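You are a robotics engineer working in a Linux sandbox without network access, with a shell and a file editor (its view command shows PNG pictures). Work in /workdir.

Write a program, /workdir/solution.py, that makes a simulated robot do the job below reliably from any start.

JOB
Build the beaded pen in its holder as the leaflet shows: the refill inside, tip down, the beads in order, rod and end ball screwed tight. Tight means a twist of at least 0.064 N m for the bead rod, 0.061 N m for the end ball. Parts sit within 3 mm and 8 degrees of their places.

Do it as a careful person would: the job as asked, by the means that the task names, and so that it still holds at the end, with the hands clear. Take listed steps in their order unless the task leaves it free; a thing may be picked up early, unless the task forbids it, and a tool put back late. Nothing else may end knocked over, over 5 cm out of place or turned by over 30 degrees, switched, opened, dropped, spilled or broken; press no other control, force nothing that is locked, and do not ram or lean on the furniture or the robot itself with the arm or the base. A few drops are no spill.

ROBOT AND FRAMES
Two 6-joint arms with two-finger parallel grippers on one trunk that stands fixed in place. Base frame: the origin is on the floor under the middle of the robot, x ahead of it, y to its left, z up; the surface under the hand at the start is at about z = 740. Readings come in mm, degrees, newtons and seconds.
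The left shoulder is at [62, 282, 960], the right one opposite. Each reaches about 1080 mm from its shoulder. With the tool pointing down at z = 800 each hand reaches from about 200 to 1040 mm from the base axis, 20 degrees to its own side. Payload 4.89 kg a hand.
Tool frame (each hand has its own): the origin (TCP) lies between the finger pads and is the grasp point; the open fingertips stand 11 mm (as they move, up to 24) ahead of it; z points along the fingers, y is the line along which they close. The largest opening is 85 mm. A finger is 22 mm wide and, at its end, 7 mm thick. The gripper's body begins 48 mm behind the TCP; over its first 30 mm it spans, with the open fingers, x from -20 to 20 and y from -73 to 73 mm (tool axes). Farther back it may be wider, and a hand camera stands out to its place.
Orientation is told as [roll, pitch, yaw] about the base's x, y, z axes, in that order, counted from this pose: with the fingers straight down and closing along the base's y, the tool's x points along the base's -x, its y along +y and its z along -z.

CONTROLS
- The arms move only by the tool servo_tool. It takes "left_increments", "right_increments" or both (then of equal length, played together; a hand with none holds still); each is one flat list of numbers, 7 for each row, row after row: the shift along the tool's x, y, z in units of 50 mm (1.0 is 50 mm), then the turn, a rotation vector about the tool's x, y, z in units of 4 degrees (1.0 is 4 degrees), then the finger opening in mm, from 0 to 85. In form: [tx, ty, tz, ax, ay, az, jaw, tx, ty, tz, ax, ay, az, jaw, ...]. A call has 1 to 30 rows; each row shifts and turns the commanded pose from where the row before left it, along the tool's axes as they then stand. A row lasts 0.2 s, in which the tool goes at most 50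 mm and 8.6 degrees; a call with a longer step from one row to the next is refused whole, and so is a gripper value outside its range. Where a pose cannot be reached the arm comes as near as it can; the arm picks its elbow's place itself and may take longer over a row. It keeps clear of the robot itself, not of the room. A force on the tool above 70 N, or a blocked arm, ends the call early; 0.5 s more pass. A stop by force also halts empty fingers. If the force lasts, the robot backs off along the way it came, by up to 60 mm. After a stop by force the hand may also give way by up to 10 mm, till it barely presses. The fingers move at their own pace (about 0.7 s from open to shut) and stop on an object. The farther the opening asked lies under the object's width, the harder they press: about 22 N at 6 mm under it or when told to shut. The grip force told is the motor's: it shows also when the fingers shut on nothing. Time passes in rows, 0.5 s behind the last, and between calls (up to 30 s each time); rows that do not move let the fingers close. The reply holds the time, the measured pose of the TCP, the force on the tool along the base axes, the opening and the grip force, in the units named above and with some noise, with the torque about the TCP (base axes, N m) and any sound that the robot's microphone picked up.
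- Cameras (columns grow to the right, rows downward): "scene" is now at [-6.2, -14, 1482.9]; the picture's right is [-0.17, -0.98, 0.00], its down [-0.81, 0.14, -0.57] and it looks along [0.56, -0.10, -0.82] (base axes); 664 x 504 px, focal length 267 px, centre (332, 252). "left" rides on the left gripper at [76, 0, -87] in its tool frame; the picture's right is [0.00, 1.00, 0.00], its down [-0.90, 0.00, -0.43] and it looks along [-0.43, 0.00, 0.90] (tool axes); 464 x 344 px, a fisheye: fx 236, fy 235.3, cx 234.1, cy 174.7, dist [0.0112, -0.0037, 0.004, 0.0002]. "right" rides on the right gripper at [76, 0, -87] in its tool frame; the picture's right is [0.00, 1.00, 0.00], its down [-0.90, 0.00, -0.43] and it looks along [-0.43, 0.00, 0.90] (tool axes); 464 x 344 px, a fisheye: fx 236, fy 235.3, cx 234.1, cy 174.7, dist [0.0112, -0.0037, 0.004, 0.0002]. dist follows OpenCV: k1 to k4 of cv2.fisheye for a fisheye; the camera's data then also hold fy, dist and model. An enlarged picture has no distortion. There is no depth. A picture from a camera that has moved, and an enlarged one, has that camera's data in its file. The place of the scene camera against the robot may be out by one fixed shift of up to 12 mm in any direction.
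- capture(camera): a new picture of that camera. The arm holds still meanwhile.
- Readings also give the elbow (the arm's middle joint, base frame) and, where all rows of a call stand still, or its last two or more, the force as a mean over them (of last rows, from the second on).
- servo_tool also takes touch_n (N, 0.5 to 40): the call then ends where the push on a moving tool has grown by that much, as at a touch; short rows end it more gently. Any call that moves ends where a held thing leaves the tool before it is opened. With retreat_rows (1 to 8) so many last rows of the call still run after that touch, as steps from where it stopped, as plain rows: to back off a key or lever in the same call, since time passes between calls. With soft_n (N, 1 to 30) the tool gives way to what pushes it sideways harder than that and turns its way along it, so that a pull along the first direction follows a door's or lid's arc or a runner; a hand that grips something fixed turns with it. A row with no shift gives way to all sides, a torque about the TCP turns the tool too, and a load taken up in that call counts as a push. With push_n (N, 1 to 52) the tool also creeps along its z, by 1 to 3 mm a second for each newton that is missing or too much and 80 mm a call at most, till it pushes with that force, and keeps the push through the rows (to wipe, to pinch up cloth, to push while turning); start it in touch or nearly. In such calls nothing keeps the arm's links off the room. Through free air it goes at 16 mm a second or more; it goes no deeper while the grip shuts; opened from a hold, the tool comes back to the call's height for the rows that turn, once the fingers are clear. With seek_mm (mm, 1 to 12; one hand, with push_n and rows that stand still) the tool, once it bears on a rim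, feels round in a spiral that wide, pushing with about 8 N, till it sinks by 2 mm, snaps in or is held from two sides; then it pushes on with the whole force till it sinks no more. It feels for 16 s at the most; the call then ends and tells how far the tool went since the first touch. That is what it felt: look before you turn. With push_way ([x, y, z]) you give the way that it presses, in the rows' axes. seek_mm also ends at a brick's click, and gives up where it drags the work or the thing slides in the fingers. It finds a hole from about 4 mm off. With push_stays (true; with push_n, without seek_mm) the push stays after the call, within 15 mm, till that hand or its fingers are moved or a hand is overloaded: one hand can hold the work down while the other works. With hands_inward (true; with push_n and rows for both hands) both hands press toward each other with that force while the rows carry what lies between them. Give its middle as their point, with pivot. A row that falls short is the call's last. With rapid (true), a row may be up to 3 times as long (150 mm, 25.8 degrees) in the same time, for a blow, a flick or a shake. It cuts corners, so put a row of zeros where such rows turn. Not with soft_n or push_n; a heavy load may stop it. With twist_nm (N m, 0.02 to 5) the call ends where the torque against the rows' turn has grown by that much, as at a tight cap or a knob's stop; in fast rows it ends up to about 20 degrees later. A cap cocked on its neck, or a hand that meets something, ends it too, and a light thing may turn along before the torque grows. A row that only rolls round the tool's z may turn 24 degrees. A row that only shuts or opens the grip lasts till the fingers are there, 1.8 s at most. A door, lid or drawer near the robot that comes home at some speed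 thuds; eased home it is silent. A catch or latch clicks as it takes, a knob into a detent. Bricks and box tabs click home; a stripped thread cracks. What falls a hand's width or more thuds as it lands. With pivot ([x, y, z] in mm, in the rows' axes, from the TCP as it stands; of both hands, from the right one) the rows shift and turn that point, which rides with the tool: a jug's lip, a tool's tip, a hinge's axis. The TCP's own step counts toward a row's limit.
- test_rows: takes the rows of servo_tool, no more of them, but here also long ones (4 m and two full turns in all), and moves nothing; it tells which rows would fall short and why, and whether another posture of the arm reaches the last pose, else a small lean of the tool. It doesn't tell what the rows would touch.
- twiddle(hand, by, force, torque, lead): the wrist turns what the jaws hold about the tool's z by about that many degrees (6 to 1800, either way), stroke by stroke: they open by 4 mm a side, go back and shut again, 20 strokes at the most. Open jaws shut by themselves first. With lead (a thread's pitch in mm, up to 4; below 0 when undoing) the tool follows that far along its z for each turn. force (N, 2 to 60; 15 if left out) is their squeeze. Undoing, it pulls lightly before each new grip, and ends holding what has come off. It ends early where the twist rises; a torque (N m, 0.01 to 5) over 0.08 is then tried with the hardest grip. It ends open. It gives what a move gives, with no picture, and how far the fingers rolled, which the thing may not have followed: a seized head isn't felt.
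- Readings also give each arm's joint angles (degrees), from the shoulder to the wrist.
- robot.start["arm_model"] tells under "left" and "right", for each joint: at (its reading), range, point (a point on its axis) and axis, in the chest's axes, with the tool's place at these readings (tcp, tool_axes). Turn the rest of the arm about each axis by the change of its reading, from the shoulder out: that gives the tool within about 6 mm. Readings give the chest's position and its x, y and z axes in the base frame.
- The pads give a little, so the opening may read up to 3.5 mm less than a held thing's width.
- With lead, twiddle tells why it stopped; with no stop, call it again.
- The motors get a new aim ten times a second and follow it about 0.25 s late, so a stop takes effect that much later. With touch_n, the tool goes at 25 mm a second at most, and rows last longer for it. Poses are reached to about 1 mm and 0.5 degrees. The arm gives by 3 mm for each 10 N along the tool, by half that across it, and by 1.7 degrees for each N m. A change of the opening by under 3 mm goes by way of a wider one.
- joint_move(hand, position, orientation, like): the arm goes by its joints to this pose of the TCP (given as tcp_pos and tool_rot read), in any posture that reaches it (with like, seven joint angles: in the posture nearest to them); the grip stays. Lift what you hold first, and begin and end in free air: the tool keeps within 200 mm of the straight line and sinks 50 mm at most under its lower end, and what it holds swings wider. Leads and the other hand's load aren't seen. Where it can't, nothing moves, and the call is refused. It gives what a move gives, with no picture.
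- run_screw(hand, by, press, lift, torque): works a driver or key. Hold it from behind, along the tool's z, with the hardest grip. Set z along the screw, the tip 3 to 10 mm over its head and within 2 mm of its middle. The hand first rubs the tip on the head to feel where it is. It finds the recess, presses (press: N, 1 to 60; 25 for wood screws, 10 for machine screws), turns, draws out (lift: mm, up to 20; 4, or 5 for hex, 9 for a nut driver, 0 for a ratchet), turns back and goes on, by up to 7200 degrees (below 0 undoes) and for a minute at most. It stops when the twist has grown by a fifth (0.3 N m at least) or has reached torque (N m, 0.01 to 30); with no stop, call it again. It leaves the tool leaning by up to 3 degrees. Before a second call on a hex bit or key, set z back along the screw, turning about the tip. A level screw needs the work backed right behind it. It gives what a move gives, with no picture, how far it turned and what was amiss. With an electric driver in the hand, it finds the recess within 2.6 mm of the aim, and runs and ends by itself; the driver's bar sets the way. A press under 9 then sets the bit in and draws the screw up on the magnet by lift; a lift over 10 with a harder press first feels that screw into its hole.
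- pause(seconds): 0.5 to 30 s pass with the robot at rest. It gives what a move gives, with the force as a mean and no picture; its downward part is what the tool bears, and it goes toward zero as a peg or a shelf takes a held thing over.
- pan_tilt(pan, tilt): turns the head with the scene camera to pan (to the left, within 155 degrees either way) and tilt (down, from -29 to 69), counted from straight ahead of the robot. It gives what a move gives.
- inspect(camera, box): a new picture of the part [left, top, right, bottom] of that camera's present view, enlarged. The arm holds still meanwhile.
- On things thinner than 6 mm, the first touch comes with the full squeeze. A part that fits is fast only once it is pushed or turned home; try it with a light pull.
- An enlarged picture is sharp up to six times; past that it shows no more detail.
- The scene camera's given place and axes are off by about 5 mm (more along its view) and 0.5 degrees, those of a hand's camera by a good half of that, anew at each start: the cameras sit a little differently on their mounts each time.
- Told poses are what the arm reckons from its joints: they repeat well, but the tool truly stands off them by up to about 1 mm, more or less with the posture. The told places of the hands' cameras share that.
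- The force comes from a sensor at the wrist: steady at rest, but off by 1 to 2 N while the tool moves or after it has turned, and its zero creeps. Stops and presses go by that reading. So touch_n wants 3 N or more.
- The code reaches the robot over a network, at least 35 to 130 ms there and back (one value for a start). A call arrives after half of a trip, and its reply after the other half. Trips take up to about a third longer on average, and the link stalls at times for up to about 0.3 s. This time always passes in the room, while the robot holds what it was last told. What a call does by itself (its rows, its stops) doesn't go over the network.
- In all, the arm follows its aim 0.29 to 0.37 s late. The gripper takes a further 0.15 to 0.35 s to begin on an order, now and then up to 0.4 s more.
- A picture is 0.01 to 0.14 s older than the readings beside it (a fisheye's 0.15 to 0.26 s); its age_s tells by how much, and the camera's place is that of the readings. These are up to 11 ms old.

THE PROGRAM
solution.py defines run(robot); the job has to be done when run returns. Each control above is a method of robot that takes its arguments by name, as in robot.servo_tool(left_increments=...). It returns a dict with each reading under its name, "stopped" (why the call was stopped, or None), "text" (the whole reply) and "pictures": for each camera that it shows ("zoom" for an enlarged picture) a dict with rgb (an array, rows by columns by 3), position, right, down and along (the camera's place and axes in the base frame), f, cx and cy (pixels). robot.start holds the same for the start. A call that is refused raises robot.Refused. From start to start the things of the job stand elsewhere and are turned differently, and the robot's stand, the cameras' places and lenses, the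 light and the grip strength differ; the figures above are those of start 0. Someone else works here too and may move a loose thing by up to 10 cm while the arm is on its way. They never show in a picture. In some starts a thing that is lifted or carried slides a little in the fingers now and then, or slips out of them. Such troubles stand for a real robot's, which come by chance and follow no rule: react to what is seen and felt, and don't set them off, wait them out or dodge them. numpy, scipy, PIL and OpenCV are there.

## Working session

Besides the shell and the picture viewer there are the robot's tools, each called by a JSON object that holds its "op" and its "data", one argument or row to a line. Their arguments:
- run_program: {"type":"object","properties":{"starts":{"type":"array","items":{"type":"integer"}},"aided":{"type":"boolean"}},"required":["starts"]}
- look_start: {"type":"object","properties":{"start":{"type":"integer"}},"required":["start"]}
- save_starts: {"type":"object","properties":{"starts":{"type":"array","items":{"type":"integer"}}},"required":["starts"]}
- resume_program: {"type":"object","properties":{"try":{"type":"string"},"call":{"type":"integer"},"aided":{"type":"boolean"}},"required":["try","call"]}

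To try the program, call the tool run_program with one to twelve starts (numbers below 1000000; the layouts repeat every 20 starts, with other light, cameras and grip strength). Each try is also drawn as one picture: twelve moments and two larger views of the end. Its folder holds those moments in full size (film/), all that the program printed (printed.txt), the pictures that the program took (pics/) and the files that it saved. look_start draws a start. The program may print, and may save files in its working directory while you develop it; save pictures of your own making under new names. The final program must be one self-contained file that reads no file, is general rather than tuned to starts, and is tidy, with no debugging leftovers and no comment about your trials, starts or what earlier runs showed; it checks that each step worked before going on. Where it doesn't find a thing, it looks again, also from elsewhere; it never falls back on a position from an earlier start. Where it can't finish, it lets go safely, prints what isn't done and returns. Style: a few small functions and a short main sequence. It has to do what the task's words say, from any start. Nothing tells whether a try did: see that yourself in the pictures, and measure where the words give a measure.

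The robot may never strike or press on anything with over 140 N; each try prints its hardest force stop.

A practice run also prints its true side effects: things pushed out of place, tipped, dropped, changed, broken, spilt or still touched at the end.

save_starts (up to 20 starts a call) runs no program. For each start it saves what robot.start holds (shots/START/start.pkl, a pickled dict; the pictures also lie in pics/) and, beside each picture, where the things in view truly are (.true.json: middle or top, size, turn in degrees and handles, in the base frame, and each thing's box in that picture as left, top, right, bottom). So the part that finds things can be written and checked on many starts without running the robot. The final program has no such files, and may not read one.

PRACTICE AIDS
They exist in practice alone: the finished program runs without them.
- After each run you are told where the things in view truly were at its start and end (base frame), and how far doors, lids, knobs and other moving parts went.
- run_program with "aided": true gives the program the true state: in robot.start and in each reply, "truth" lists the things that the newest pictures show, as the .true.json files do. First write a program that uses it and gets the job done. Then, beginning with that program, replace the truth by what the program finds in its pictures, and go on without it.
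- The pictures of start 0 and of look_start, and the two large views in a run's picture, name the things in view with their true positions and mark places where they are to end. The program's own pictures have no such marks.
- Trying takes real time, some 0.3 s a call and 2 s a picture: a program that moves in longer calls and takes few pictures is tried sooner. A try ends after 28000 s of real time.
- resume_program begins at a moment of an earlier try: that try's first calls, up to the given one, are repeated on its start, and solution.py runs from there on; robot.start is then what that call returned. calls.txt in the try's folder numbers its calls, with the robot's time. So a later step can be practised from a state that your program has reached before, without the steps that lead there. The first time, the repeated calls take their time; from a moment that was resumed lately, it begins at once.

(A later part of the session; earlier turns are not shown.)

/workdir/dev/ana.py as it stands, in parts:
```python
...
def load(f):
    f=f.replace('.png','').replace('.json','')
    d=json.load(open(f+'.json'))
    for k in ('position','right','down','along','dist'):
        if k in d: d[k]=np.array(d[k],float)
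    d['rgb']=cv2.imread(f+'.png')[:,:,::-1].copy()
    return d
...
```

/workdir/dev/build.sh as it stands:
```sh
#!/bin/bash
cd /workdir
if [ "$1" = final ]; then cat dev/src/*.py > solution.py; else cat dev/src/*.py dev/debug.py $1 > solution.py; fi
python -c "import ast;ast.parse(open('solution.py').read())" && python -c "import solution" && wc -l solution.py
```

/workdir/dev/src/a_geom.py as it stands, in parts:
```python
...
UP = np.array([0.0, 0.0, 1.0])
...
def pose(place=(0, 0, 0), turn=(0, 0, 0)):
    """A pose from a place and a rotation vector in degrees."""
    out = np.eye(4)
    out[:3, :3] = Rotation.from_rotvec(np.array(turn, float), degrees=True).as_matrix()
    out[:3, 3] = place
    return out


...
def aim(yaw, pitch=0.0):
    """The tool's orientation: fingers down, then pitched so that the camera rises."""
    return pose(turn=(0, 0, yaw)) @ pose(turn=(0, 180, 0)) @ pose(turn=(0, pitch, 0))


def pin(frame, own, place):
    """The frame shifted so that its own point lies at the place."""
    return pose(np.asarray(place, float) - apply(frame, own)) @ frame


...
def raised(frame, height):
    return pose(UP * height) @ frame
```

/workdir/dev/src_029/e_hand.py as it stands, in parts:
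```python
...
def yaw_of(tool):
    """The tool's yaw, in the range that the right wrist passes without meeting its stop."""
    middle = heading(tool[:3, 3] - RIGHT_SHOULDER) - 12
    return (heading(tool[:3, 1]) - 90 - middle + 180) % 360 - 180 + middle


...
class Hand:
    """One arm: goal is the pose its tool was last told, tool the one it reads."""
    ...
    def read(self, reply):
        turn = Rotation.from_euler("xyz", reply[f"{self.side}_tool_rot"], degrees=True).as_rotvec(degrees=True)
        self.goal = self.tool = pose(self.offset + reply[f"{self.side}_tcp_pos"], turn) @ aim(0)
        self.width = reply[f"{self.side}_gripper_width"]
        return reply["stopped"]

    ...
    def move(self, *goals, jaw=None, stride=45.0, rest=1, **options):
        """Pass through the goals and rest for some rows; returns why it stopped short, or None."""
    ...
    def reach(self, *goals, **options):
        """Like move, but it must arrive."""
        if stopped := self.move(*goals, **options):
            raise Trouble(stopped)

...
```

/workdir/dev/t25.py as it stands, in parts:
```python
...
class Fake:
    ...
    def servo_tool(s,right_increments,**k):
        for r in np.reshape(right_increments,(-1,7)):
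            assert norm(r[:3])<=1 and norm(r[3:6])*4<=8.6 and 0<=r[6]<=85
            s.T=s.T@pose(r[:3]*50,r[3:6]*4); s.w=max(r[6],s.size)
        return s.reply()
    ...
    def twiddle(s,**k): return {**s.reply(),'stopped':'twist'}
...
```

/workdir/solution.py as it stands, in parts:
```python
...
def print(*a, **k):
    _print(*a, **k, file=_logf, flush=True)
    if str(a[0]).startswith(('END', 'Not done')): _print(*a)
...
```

```bash
cd /workdir; cp -r dev/src dev/src_030; for d in runs/030_start*; do echo "== $d"; grep -E "TROUBLE|REACH|False" $d/log.txt | cut -c1-150;  grep -E "rolled|RISE (end|bead rod)" $d/log.txt | sed -E "s/ +! [0-9]+ //; s/the twist at the wrist rose to the torque asked for/ROSE/; s/\['fingers rolled://; s/'strokes://; s/\] \[.*//; s/lean.*//" | tr '\n' ' '; echo; done; grep -A8 "tighten end ball" runs/030_start40/log.txt | cut -c1-200; sed -n 305,325p runs/030_start40/calls.txt; cat runs/018_start*/printed.txt | tail -30 | cut -c1-200
```

```text
== runs/030_start40
    RISE bead rod 2.75  ROSE  888.0',  7'     RISE bead rod 0.21      RISE end ball 2.69  None  1120.0',  7' ROSE  222.0',  4'     RISE end ball -0.43  
== runs/030_start41
  TROUBLE in pick dotted bead [196]: it is no longer where it was
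    RISE bead rod 2.74  ROSE  890.0',  7'     RISE bead rod 0.26      RISE end ball 2.05  None  1120.0',  7' ROSE  214.0',  4'     RISE end ball -0.05  
== runs/030_start42
    RISE bead rod 2.95  ROSE  962.0',  8'     RISE bead rod 0.26      RISE end ball 2.47  None  1110.0',  7' ROSE  205.0',  4'     RISE end ball 0.0  
== runs/030_start44
  TROUBLE in find dotted bead [206]: it is not to be seen
    RISE bead rod 2.6  ROSE  900.0',  7'     RISE bead rod -0.07      RISE end ball 2.16  None  1130.0',  7' ROSE  207.0',  4'     RISE end ball -0.54  
== runs/030_start45
    RISE bead rod 2.88  ROSE  903.0',  7'     RISE bead rod 0.35      RISE end ball 2.46  None  1130.0',  7' ROSE  195.0',  4'     RISE end ball -0.04  
== runs/030_start46
  TROUBLE in pick yellow bead [255]: the fingers missed it
    RISE bead rod 2.24  ROSE  919.0',  8'     RISE bead rod -0.15      RISE end ball 2.04  None  1070.0',  7' ROSE  229.0',  4'     RISE end ball -0.03  
== runs/030_start48
    RISE bead rod 2.34  ROSE  957.0',  8'     RISE bead rod -0.39      RISE end ball 1.97  None  1130.0',  7' ROSE  215.0',  4'     RISE end ball -0.74  
== runs/030_start49
    RISE bead rod 2.36  ROSE  959.0',  8'     RISE bead rod -0.04      RISE end ball 1.8  None  1110.0',  7' ROSE  209.0',  4'     RISE end ball -0.32  
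== runs/030_start53
    REACH stopped in row 1 (right hand): the held thing left the tool; the commanded pose is now the measured one goal [ 478.85 -268.81  957.67] yaw 4
  TROUBLE in insert bead rod [109]: stopped in row 1 (right hand): the held thing left the tool; the commanded pose is now the measured one
    RISE bead rod inf      RISE bead rod 2.54  ROSE  889.0',  7'     RISE bead rod 0.1      RISE end ball 1.98  None  1120.0',  7' ROSE  206.0',  4'     RISE end ball -0.52  
== runs/030_start57
    RISE bead rod 2.61  ROSE  891.0',  7'     RISE bead rod 0.17      RISE end ball 1.96  None  1120.0',  7' ROSE  208.0',  4'     RISE end ball -0.67  
[306] tighten end ball
    ! 310 None ['fingers rolled: 1120.0', 'strokes: 7'] [598.1    7.78 927.73] F [1.5, 6.7, 1.0] w 19.1
    ! 311 the twist at the wrist rose to the torque asked for ['fingers rolled: 222.0', 'strokes: 4'] [598.1    7.18 926.83] F [0.8, 2.9, 0.4] w 19.1
    tight True
[313] on_pen end ball
    fit100 on_pen m=0.91 at [599.51   7.39 906.93] tilt 0.5 d [ 1.06 -0.59 -1.42] [ 0.1  0.1 -0. ]
    tint end ball True 0.03 [-0.11  0.24] [-0.09  0.21]
    RISE end ball -0.43 lean 0.2 
END built 9 troubles 0 calls 320 time 625.2 real 932 cpu 36
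305 506.0 s servo_tool
306 506.1 s inspect
307 506.4 s test_rows
308 511.6 s servo_tool
309 513.7 s servo_tool
310 579.9 s twiddle
311 614.5 s twiddle
312 615.9 s servo_tool
313 617.3 s servo_tool
314 617.4 s test_rows
315 619.5 s servo_tool
316 619.6 s inspect
317 619.8 s test_rows
318 623.5 s servo_tool
319 623.6 s inspect
320 625.2 s servo_tool
321 625.3 s test_rows
322 629.1 s servo_tool
323 632.0 s servo_tool
324 633.6 s pause
325 635.2 s pause
[600.1   5.4 894.9] -69.69947640308523 [-5.9, -9.2, 5.9] [1.26, -0.78, 0.24]
```

```bash
cd /workdir && cat > dev/x.py <<'E'

def run(robot):
    robot.start.setdefault('pictures', {}); robot.start['pictures']['right'] = robot.capture(camera='right')['pictures']['right']
    hand = Hand(robot, 'right'); P = _print
    grip = pin(aim(60), (0, 0, 0), (599.0, 7.0, 926.3))
    hand.reach(raised(grip, 90), jaw=22); hand.reach(grip, touch_n=5, rest=3)
    tq = lambda n=2: np.mean([robot.pause(seconds=0.5)['right_ft_torque'][2] for _ in range(n)])
    def turn(a, rows=1, **k):
        goal = pose(hand.goal[:3, 3], UP * a) @ pose(-hand.goal[:3, 3]) @ hand.goal
        r = robot.servo_tool(right_increments=[0, 0, 0, 0, 0, -a / 4 / rows, hand.jaw] * rows, **k); hand.read(r); hand.goal = goal
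        return r
    base = tq(4); hand.move(jaw=0, rest=5); P('shut', round(tq(4) - base, 3), hand.width)
    out = []
    for n in range(26):
        r = turn(-0.4); t = r['right_ft_torque'][2] - base; out.append((round(float(yaw_of(hand.tool)), 1), round(float(t), 2)))
        if t > 0.11: break
    P('tighten', out, 'later', round(tq(4) - base, 3)); out = []
    for n in range(50):
        r = turn(0.4); out.append((round(float(yaw_of(hand.tool)), 1), round(float(r['right_ft_torque'][2] - base), 2)))
    P('undo', out)
    hand.move(jaw=22, rest=5); P('open', round(tq(4) - base, 3)); hand.move(raised(hand.goal, 80))
E
dev/build.sh dev/x.py
```

```text
1311 solution.py
```

{"op": "resume_program", "data": {
  "try": "030_start40",
  "call": 320
}}

```text
start 40: the program ran to its end; ended at 730 s after 98 calls; force stops 0; side effects: none; picture: runs/031_start40/film.png
truly, at the start (base frame, mm): pen barrel middle [405.0, 130.0, 785.0], turned -55.0 degrees; ink refill middle [432.0, 93.0, 785.0], turned -55.0 degrees; pink bead middle [567.0, -33.0, 747.0], turned 28.0 degrees; gold spacer middle [557.0, -190.0, 757.0], turned -26.0 degrees; dotted bead middle [579.0, 131.0, 748.0], turned 146.0 degrees; gold spacer middle [664.0, -185.0, 757.0], turned -26.0 degrees; yellow bead middle [742.0, -17.0, 747.0], turned -17.0 degrees; bead rod middle [458.0, 54.0, 790.0], turned -55.0 degrees; end ball middle [600.0, -210.0, 760.0], turned -26.0 degrees; beaded pen leaflet middle [794.0, 142.0, 873.0], turned -48.0 degrees; purple bead middle [642.0, -230.0, 761.0], turned -26.0 degrees; pen parts rack middle [431.0, 93.0, 758.0], turned -55.0 degrees; green bead middle [579.0, -145.0, 761.0], turned -26.0 degrees; bead board middle [621.0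, -165.0, 749.0], turned -26.0 degrees; green tape middle [823.0, -372.0, 749.0], turned -155.0 degrees
truly, at the end (base frame, mm): pen barrel middle [600.0, 6.0, 787.0], turned -40.0 degrees; ink refill middle [600.0, 6.0, 800.0], turned -40.0 degrees; pink bead middle [601.0, 6.0, 853.0], turned 35.0 degrees; gold spacer middle [600.0, 6.0, 885.0], turned -29.0 degrees; dotted bead middle [600.0, 6.0, 874.0], turned 152.0 degrees; gold spacer middle [600.0, 6.0, 863.0], turned -21.0 degrees; yellow bead middle [600.0, 6.0, 895.0], turned -22.0 degrees; bead rod middle [600.0, 6.0, 864.0], turned -14.0 degrees; end ball middle [600.0, 6.0, 908.0], turned -27.0 degrees; green bead middle [579.0, -145.0, 761.0], turned -26.0 degrees; beaded pen leaflet middle [794.0, 142.0, 873.0], turned -48.0 degrees; bead board middle [621.0, -165.0, 749.0], turned -26.0 degrees; pen parts rack middle [431.0, 93.0, 758.0], turned -55.0 degrees; purple bead middle [642.0, -230.0, 761.0], turned -26.0 degrees
truly, parts that move: club box left front ear turns from 90 (shut) to 0 (open) degrees: -0 at the start, -0 to -0 on the way, -0 at the end
shut 0.003 12.9
tighten [(59.5, 0.01), (59.0, -0.0), (59.0, -0.01), (58.6, 0.01), (58.1, 0.02), (57.7, 0.02), (57.2, 0.02), (56.8, 0.04), (56.4, 0.04), (55.9, 0.05), (55.5, 0.06), (55.1, 0.04), (54.7, 0.06), (54.3, 0.06), (53.9, 0.05), (53.5, 0.05), (53.5, 0.04), (52.9, 0.04), (52.5, 0.06), (52.1, 0.05), (51.7, 0.06), (51.3, 0.05), (50.9, 0.05), (50.5, 0.06), (50.1, 0.06), (49.7, 0.04)] later 0.028
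undo [(49.7, 0.03), (50.2, 0.02), (50.8, 0.01), (51.3, 0.01), (51.3, 0.01), (51.8, -0.01), (52.3, -0.01), (52.8, -0.02), (52.8, -0.01), (53.3, -0.02), (53.8, -0.02), (54.3, -0.02), (54.8, -0.01), (54.8, -0.01), (55.3, -0.02), (55.8, -0.01), (56.3, -0.0), (56.8, -0.01), (56.8, -0.01), (57.3, -0.01), (57.8, -0.01), (58.3, -0.0), (58.8, -0.0), (58.8, -0.0), (59.3, -0.01), (59.9, -0.0), (60.3, -0.01), (60.8, -0.03), (60.8, -0.02), (61.3, -0.02), (61.8, -0.02), (62.2, -0.03), (62.7, -0.03), (63.1, -0.04), (63.6, -0.03), (63.6, -0.03), (64.0, -0.02), (64.5, -0.03), (64.9, -0.04), (65.4, -0.04), (65.8, -0.04), (66.3, -0.04), (66.7, -0.05), (67.2, -0.04), (67.2, -0.02), (67.7, -0.03), (68.1, -0.02), (68.6, -0.03), (69.0, -0.03), (69.5, -0.03)]
open -0.003
```

```bash
cd /workdir && ls runs/018_start*/ | head -20; grep -h -i -A12 "breakaway\|undo" runs/018_start*/printed.txt | head -30 | cut -c1-250; cat > dev/x.py <<'E'

def run(robot):
    robot.start.setdefault('pictures', {}); robot.start['pictures']['right'] = robot.capture(camera='right')['pictures']['right']
    hand = Hand(robot, 'right'); P = _print
    grip = pin(aim(100), (0, 0, 0), (599.0, 7.0, 926.3))
    hand.reach(raised(grip, 90), jaw=22); hand.reach(grip, touch_n=5, rest=3)
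    def angles():
        t = {x['name']: x for c in ('right',) for x in robot.capture(camera=c)['truth']}
        return {k: [v for kk, v in t[k].items() if 'turn' in kk] for k in ('end ball', 'bead rod', 'pen barrel') if k in t}
    P('start', angles())
    for tq in (0.06, 0.08, 0.1, 0.1, 0.13, 0.16, 0.2, 0.25, 0.3, 0.4):
        r = robot.twiddle(hand='right', by=90, force=20, torque=tq, lead=0.5); hand.read(r)
        P(tq, r['stopped'], r.get('fingers rolled'), r.get('strokes'), r.get('heard'), angles())
        hand.reach(grip, jaw=22)
    hand.move(raised(hand.goal, 80))
E
dev/build.sh dev/x.py
```

```text
calls.txt
film
film.png
log.txt
printed.txt
solution.py
1305 solution.py
```

{"op": "resume_program", "data": {
  "try": "030_start40",
  "call": 320,
  "aided": true
}}

```text
start 40: the program ran to its end; ended at 778 s after 35 calls; force stops 0; side effects: none; picture: runs/032_start40/film.png
truly, at the start (base frame, mm): pen barrel middle [405.0, 130.0, 785.0], turned -55.0 degrees; ink refill middle [432.0, 93.0, 785.0], turned -55.0 degrees; pink bead middle [567.0, -33.0, 747.0], turned 28.0 degrees; gold spacer middle [557.0, -190.0, 757.0], turned -26.0 degrees; dotted bead middle [579.0, 131.0, 748.0], turned 146.0 degrees; gold spacer middle [664.0, -185.0, 757.0], turned -26.0 degrees; yellow bead middle [742.0, -17.0, 747.0], turned -17.0 degrees; bead rod middle [458.0, 54.0, 790.0], turned -55.0 degrees; end ball middle [600.0, -210.0, 760.0], turned -26.0 degrees; beaded pen leaflet middle [794.0, 142.0, 873.0], turned -48.0 degrees; purple bead middle [642.0, -230.0, 761.0], turned -26.0 degrees; pen parts rack middle [431.0, 93.0, 758.0], turned -55.0 degrees; green bead middle [579.0, -145.0, 761.0], turned -26.0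 degrees; bead board middle [621.0, -165.0, 749.0], turned -26.0 degrees; green tape middle [823.0, -372.0, 749.0], turned -155.0 degrees
truly, at the end (base frame, mm): pen barrel middle [600.0, 6.0, 787.0], turned -49.0 degrees; dotted bead middle [600.0, 6.0, 874.0], turned 134.0 degrees; yellow bead middle [600.0, 6.0, 895.0], turned -44.0 degrees; bead rod middle [600.0, 6.0, 864.0], turned -23.0 degrees; end ball middle [600.0, 6.0, 908.0], turned -87.0 degrees; green bead middle [579.0, -145.0, 761.0], turned -26.0 degrees; beaded pen leaflet middle [794.0, 142.0, 873.0], turned -48.0 degrees; bead board middle [621.0, -165.0, 749.0], turned -26.0 degrees; pen parts rack middle [431.0, 93.0, 758.0], turned -55.0 degrees; purple bead middle [642.0, -230.0, 761.0], turned -26.0 degrees
start {'end ball': [], 'bead rod': [], 'pen barrel': []}
0.06 the twist at the wrist rose to the torque asked for 5.0 2 None {'end ball': [], 'bead rod': [], 'pen barrel': []}
0.08 the twist at the wrist rose to the torque asked for 6.0 2 None {'end ball': [], 'bead rod': [], 'pen barrel': []}
0.1 the twist at the wrist rose to the torque asked for 13.0 2 None {'end ball': [], 'bead rod': [], 'pen barrel': []}
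0.1 the twist at the wrist rose to the torque asked for 8.0 2 None {'end ball': [], 'bead rod': [], 'pen barrel': []}
0.13 the twist at the wrist rose to the torque asked for 13.0 2 None {'end ball': [], 'bead rod': [], 'pen barrel': []}
0.16 the twist at the wrist rose to the torque asked for 46.0 2 None {'end ball': [], 'bead rod': [], 'pen barrel': []}
0.2 None 90.0 2 None {'end ball': [], 'bead rod': [], 'pen barrel': []}
0.25 None 90.0 2 None {'end ball': [], 'bead rod': [], 'pen barrel': []}
0.3 None 90.0 2 None {'end ball': [], 'bead rod': [], 'pen barrel': []}
0.4 None 90.0 2 None {'end ball': [], 'bead rod': [], 'pen barrel': []}
```

```bash
cd /workdir && d=$(ls -d runs/018_start*|head -1); tail -32 $d/solution.py | cut -c1-220; tail -22 $d/log.txt | cut -c1-220; cat $d/printed.txt | cut -c1-200 | tail; python - <<'E'
import json,glob
f=sorted(glob.glob('/workdir/shots/0/*/*true.json')+glob.glob('/workdir/shots/0/*true.json'))[0]
t=json.load(open(f)); print(str(t)[:900])
E
```

```text
            room = clearance(blocks, apply(tool, points))
            cost += 6 * max(1 - room / wanted, 0) ** 2
            if room > 0.5 and cost < least:
                best, least = tool, cost
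    if best is None:
        raise Trouble("there is no room for the hand")
    return best


def run(robot):
    np.set_printoptions(precision=3, suppress=True, linewidth=200)
    h = Hand.__new__(Hand); h.robot, h.side, h.jaw, h.offset = robot, 'right', 22.0, np.zeros(3)
    h.read(robot.start); print(h.tool[:3, 3], yaw_of(h.tool), robot.start['right_force'], robot.start['right_ft_torque'])
    out = open('log.txt', 'w')
    def P(*a): print(*a, file=out, flush=True)
    last = {}
    def mv(*g, **k):
        h.jaw = k.pop('jaw', h.jaw); poses = [h.goal]
        for x in g: poses += path(poses[-1], x, 45)
        poses = poses[1:] + poses[-1:] * k.pop('rest', 2)
        for n in range(0, len(poses), 30):
            r = robot.servo_tool(**h.rows(poses[n:n + 30]), **k); h.read(r)
            if not r['stopped']: h.goal = poses[n:n + 30][-1]
        return r
    c = np.array([599.9, 5.9, 0])
    r = mv(pin(aim(100), (0, 0, 0), c + UP * 960), pin(aim(100), (0, 0, 0), c + UP * 865))
    def tq(): return np.mean([robot.pause(seconds=0.5)['right_ft_torque'][2] for _ in range(4)]).round(3)
    P('free', tq())
    r = mv(jaw=0, rest=5); P('grip', r['right_gripper_width'], r['right_force'], tq())
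    for a in np.arange(0, 40, 1.5):
        r = mv(pin(aim(100 + a), (0, 0, 0), c + UP * 865), rest=2); P(a, round(yaw_of(h.tool), 2), r['right_force'], tq(), r.get('heard'))
    mv(jaw=22, rest=4); P('free', tq()); mv(pin(aim(140), (0, 0, 0), c + UP * 1000))
9.0 108.8 [0.7, 0.1, 0.4] -0.03 None
10.5 110.2 [0.4, 0.0, 0.4] -0.05 None
12.0 111.5 [2.0, 0.2, 0.0] -0.07 None
13.5 113.0 [2.6, -0.1, 0.4] -0.07 None
15.0 114.7 [2.9, 0.1, -0.1] -0.08 None
16.5 116.2 [2.6, 0.3, -0.3] -0.088 None
18.0 117.6 [1.1, 1.0, -0.3] -0.092 None
19.5 119.1 [1.6, 1.1, -0.1] -0.098 None
21.0 120.7 [0.9, 0.4, -0.2] -0.1 None
22.5 122.0 [2.5, 0.0, -0.3] -0.105 None
24.0 123.6 [2.4, 0.1, 0.1] -0.118 None
25.5 125.2 [2.7, 0.4, -0.4] -0.112 None
27.0 126.5 [1.2, 0.4, -0.6] -0.108 None
28.5 128.0 [2.6, -0.3, -0.3] -0.108 None
30.0 129.6 [1.4, 0.2, -0.4] -0.112 None
31.5 130.9 [2.9, 2.4, -0.7] -0.112 None
33.0 132.8 [2.7, 1.2, -0.5] -0.11 None
34.5 134.2 [1.0, 1.0, -0.8] -0.085 None
36.0 135.5 [3.2, 1.7, -0.2] -0.088 None
37.5 137.3 [3.1, 1.0, -0.8] -0.08 None
39.0 138.7 [1.0, 1.5, -0.1] -0.062 None
free -0.008
[600.1   5.4 894.9] -69.69947640308523 [-5.9, -9.2, 5.9] [1.26, -0.78, 0.24]
{'time_s': 0.0, 'things': [{'name': 'pen barrel', 'centre': [405.0, 130.0, 785.0], 'size': [13.0, 15.0, 79.0], 'yaw': -55.0, 'tilt': 0, 'foot_top_z': [746.0, 825.0], 'box': [120, -6, 145, 14]}, {'name': 'ink refill', 'centre': [432.0, 93.0, 785.0], 'size': [6.0, 6.0, 78.0], 'yaw': -55.0, 'tilt': 2, 'foot_top_z': [746.0, 824.0], 'box': [103, 15, 123, 29]}, {'name': 'pink bead', 'centre': [567.0, -33.0, 747.0], 'size': [16.0, 16.0, 14.0], 'yaw': 28.0, 'tilt': 0, 'foot_top_z': [740.0, 754.0], 'box': [75, 96, 83, 105]}, {'name': 'gold spacer', 'centre': [557.0, -190.0, 757.0], 'size': [13.0, 13.0, 6.0], 'yaw': -26.0, 'tilt':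 0, 'foot_top_z': [754.0, 760.0], 'box': [25, 103, 31, 110]}, {'name': 'dotted bead', 'centre': [579.0, 131.0, 748.0], 'size': [19.0, 19.0, 16.0], 'yaw': 146.0, 'tilt': 0, 'foot_top_z': [740.0, 756.0], 'box': [141, 93, 153, 104]}, {'name': 'gold spacer', 'centre': [664.0,
```

```bash
cd /workdir && cat > dev/probe.py <<'E'

def start(robot, yaw=100):
    global hand, P, grip, angles, tq, turn
    robot.start.setdefault('pictures', {}); robot.start['pictures']['right'] = robot.capture(camera='right')['pictures']['right']
    hand = Hand(robot, 'right'); P = _print
    def angles():
        t = {x['name']: x for c in ('right',) for x in robot.capture(camera=c)['truth']}
        return [t[k]['yaw'] if k in t else None for k in ('end ball', 'bead rod', 'pen barrel')]
    tq = lambda n=2: np.mean([robot.pause(seconds=0.5)['right_ft_torque'][2] for _ in range(n)])
    def turn(a, rows=1, **k):
        goal = pose(hand.goal[:3, 3], UP * a) @ pose(-hand.goal[:3, 3]) @ hand.goal
        r = robot.servo_tool(right_increments=[0, 0, 0, 0, 0, -a / 4 / rows, hand.jaw] * rows, **k)
        if not hand.read(r): hand.goal = goal
        return r
    P('start', angles())
    grip = pin(aim(yaw), (0, 0, 0), (599.0, 7.0, 926.3))
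    hand.reach(raised(grip, 90), jaw=22); hand.reach(grip, touch_n=5, rest=3)
E
(cat dev/probe.py; cat <<'E'
def run(robot):
    start(robot, 60)
    base = tq(4); hand.move(jaw=0, rest=5); P('shut', round(tq(4) - base, 3), hand.width, angles())
    for a in [-3] * 8 + [3] * 22:
        r = turn(a); P('%.1f %.2f %.2f' % (yaw_of(hand.tool), r['right_ft_torque'][2] - base, tq() - base), r['right_finger_force'], angles())
    hand.move(jaw=22, rest=5); P('open', round(tq(4) - base, 3)); hand.move(raised(hand.goal, 80))
E
) > dev/x.py; dev/build.sh dev/x.py
```

```text
1313 solution.py
```

{"op": "resume_program", "data": {
  "try": "030_start40",
  "call": 320,
  "aided": true
}}

```text
start 40: the program ran to its end; ended at 749 s after 140 calls; force stops 0; side effects: none; picture: runs/033_start40/film.png
truly, at the start (base frame, mm): pen barrel middle [405.0, 130.0, 785.0], turned -55.0 degrees; ink refill middle [432.0, 93.0, 785.0], turned -55.0 degrees; pink bead middle [567.0, -33.0, 747.0], turned 28.0 degrees; gold spacer middle [557.0, -190.0, 757.0], turned -26.0 degrees; dotted bead middle [579.0, 131.0, 748.0], turned 146.0 degrees; gold spacer middle [664.0, -185.0, 757.0], turned -26.0 degrees; yellow bead middle [742.0, -17.0, 747.0], turned -17.0 degrees; bead rod middle [458.0, 54.0, 790.0], turned -55.0 degrees; end ball middle [600.0, -210.0, 760.0], turned -26.0 degrees; beaded pen leaflet middle [794.0, 142.0, 873.0], turned -48.0 degrees; purple bead middle [642.0, -230.0, 761.0], turned -26.0 degrees; pen parts rack middle [431.0, 93.0, 758.0], turned -55.0 degrees; green bead middle [579.0, -145.0, 761.0], turned -26.0 degrees; bead board middle [621.0, -165.0, 749.0], turned -26.0 degrees; green tape middle [823.0, -372.0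, 749.0], turned -155.0 degrees
truly, at the end (base frame, mm): pen barrel middle [600.0, 6.0, 787.0], turned -40.0 degrees; dotted bead middle [600.0, 6.0, 874.0], turned 157.0 degrees; yellow bead middle [600.0, 6.0, 895.0], turned -14.0 degrees; bead rod middle [600.0, 6.0, 864.0], turned -14.0 degrees; end ball middle [600.0, 6.0, 908.0], turned -7.0 degrees; green bead middle [579.0, -145.0, 761.0], turned -26.0 degrees; beaded pen leaflet middle [794.0, 142.0, 873.0], turned -48.0 degrees; bead board middle [621.0, -165.0, 749.0], turned -26.0 degrees; pen parts rack middle [431.0, 93.0, 758.0], turned -55.0 degrees; purple bead middle [642.0, -230.0, 761.0], turned -26.0 degrees
start [-35.0, -23.0, -49.0]
shut 0.01 12.9 [-35.0, -22.0, -48.0]
57.0 0.05 0.04 37.4 [-38.0, -25.0, -51.0]
54.0 0.07 0.06 37.7 [-41.0, -26.0, -52.0]
51.1 0.10 0.07 38.3 [-44.0, -26.0, -52.0]
48.1 0.08 0.07 37.4 [-47.0, -26.0, -52.0]
45.1 0.10 0.07 38.0 [-50.0, -26.0, -52.0]
42.2 0.07 0.05 37.8 [-53.0, -26.0, -52.0]
39.3 0.08 0.06 37.8 [-56.0, -26.0, -52.0]
36.3 0.07 0.07 37.9 [-58.0, -26.0, -52.0]
39.0 0.01 0.01 37.6 [-56.0, -24.0, -49.0]
42.0 -0.01 -0.01 38.4 [-53.0, -21.0, -47.0]
44.9 -0.01 -0.01 37.5 [-50.0, -18.0, -44.0]
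47.8 -0.03 -0.03 37.6 [-47.0, -15.0, -41.0]
50.9 -0.08 -0.06 37.3 [-44.0, -14.0, -40.0]
53.8 -0.08 -0.05 37.7 [-42.0, -13.0, -39.0]
56.5 -0.06 -0.05 37.9 [-41.0, -13.0, -39.0]
60.0 -0.04 -0.03 37.2 [-40.0, -13.0, -39.0]
62.8 -0.07 -0.03 38.0 [-39.0, -13.0, -39.0]
65.8 -0.08 -0.04 37.7 [-37.0, -13.0, -39.0]
68.8 -0.06 -0.03 37.8 [-35.0, -13.0, -39.0]
71.8 -0.06 -0.03 37.9 [-33.0, -13.0, -39.0]
74.9 -0.08 -0.05 37.8 [-31.0, -13.0, -39.0]
77.7 -0.06 -0.04 38.0 [-29.0, -13.0, -39.0]
80.9 -0.06 -0.03 37.4 [-26.0, -13.0, -39.0]
83.8 -0.04 -0.03 38.3 [-24.0, -13.0, -39.0]
87.0 -0.04 -0.03 37.8 [-21.0, -13.0, -39.0]
89.7 -0.04 -0.03 37.5 [-18.0, -13.0, -39.0]
92.9 -0.03 0.00 37.7 [-15.0, -13.0, -39.0]
95.9 -0.04 -0.01 38.1 [-12.0, -13.0, -39.0]
98.9 -0.03 0.00 37.7 [-9.0, -13.0, -39.0]
101.9 -0.03 0.00 38.0 [-6.0, -13.0, -39.0]
open 0.03
```

```bash
cd /workdir && ls && wc -l dev/src/*.py && cat dev/build.sh
```

```text
dev
log.txt
pics
runs
shots
solution.py
start0
   99 dev/src/a_geom.py
   75 dev/src/b_shapes.py
  149 dev/src/c_view.py
  103 dev/src/d_colour.py
  153 dev/src/e_hand.py
  256 dev/src/f_bench.py
  363 dev/src/g_steps.py
 1198 total
#!/bin/bash
cd /workdir
if [ "$1" = final ]; then cat dev/src/*.py > solution.py; else cat dev/src/*.py dev/debug.py $1 > solution.py; fi
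python -c "import ast;ast.parse(open('solution.py').read())" && python -c "import solution" && wc -l solution.py
```

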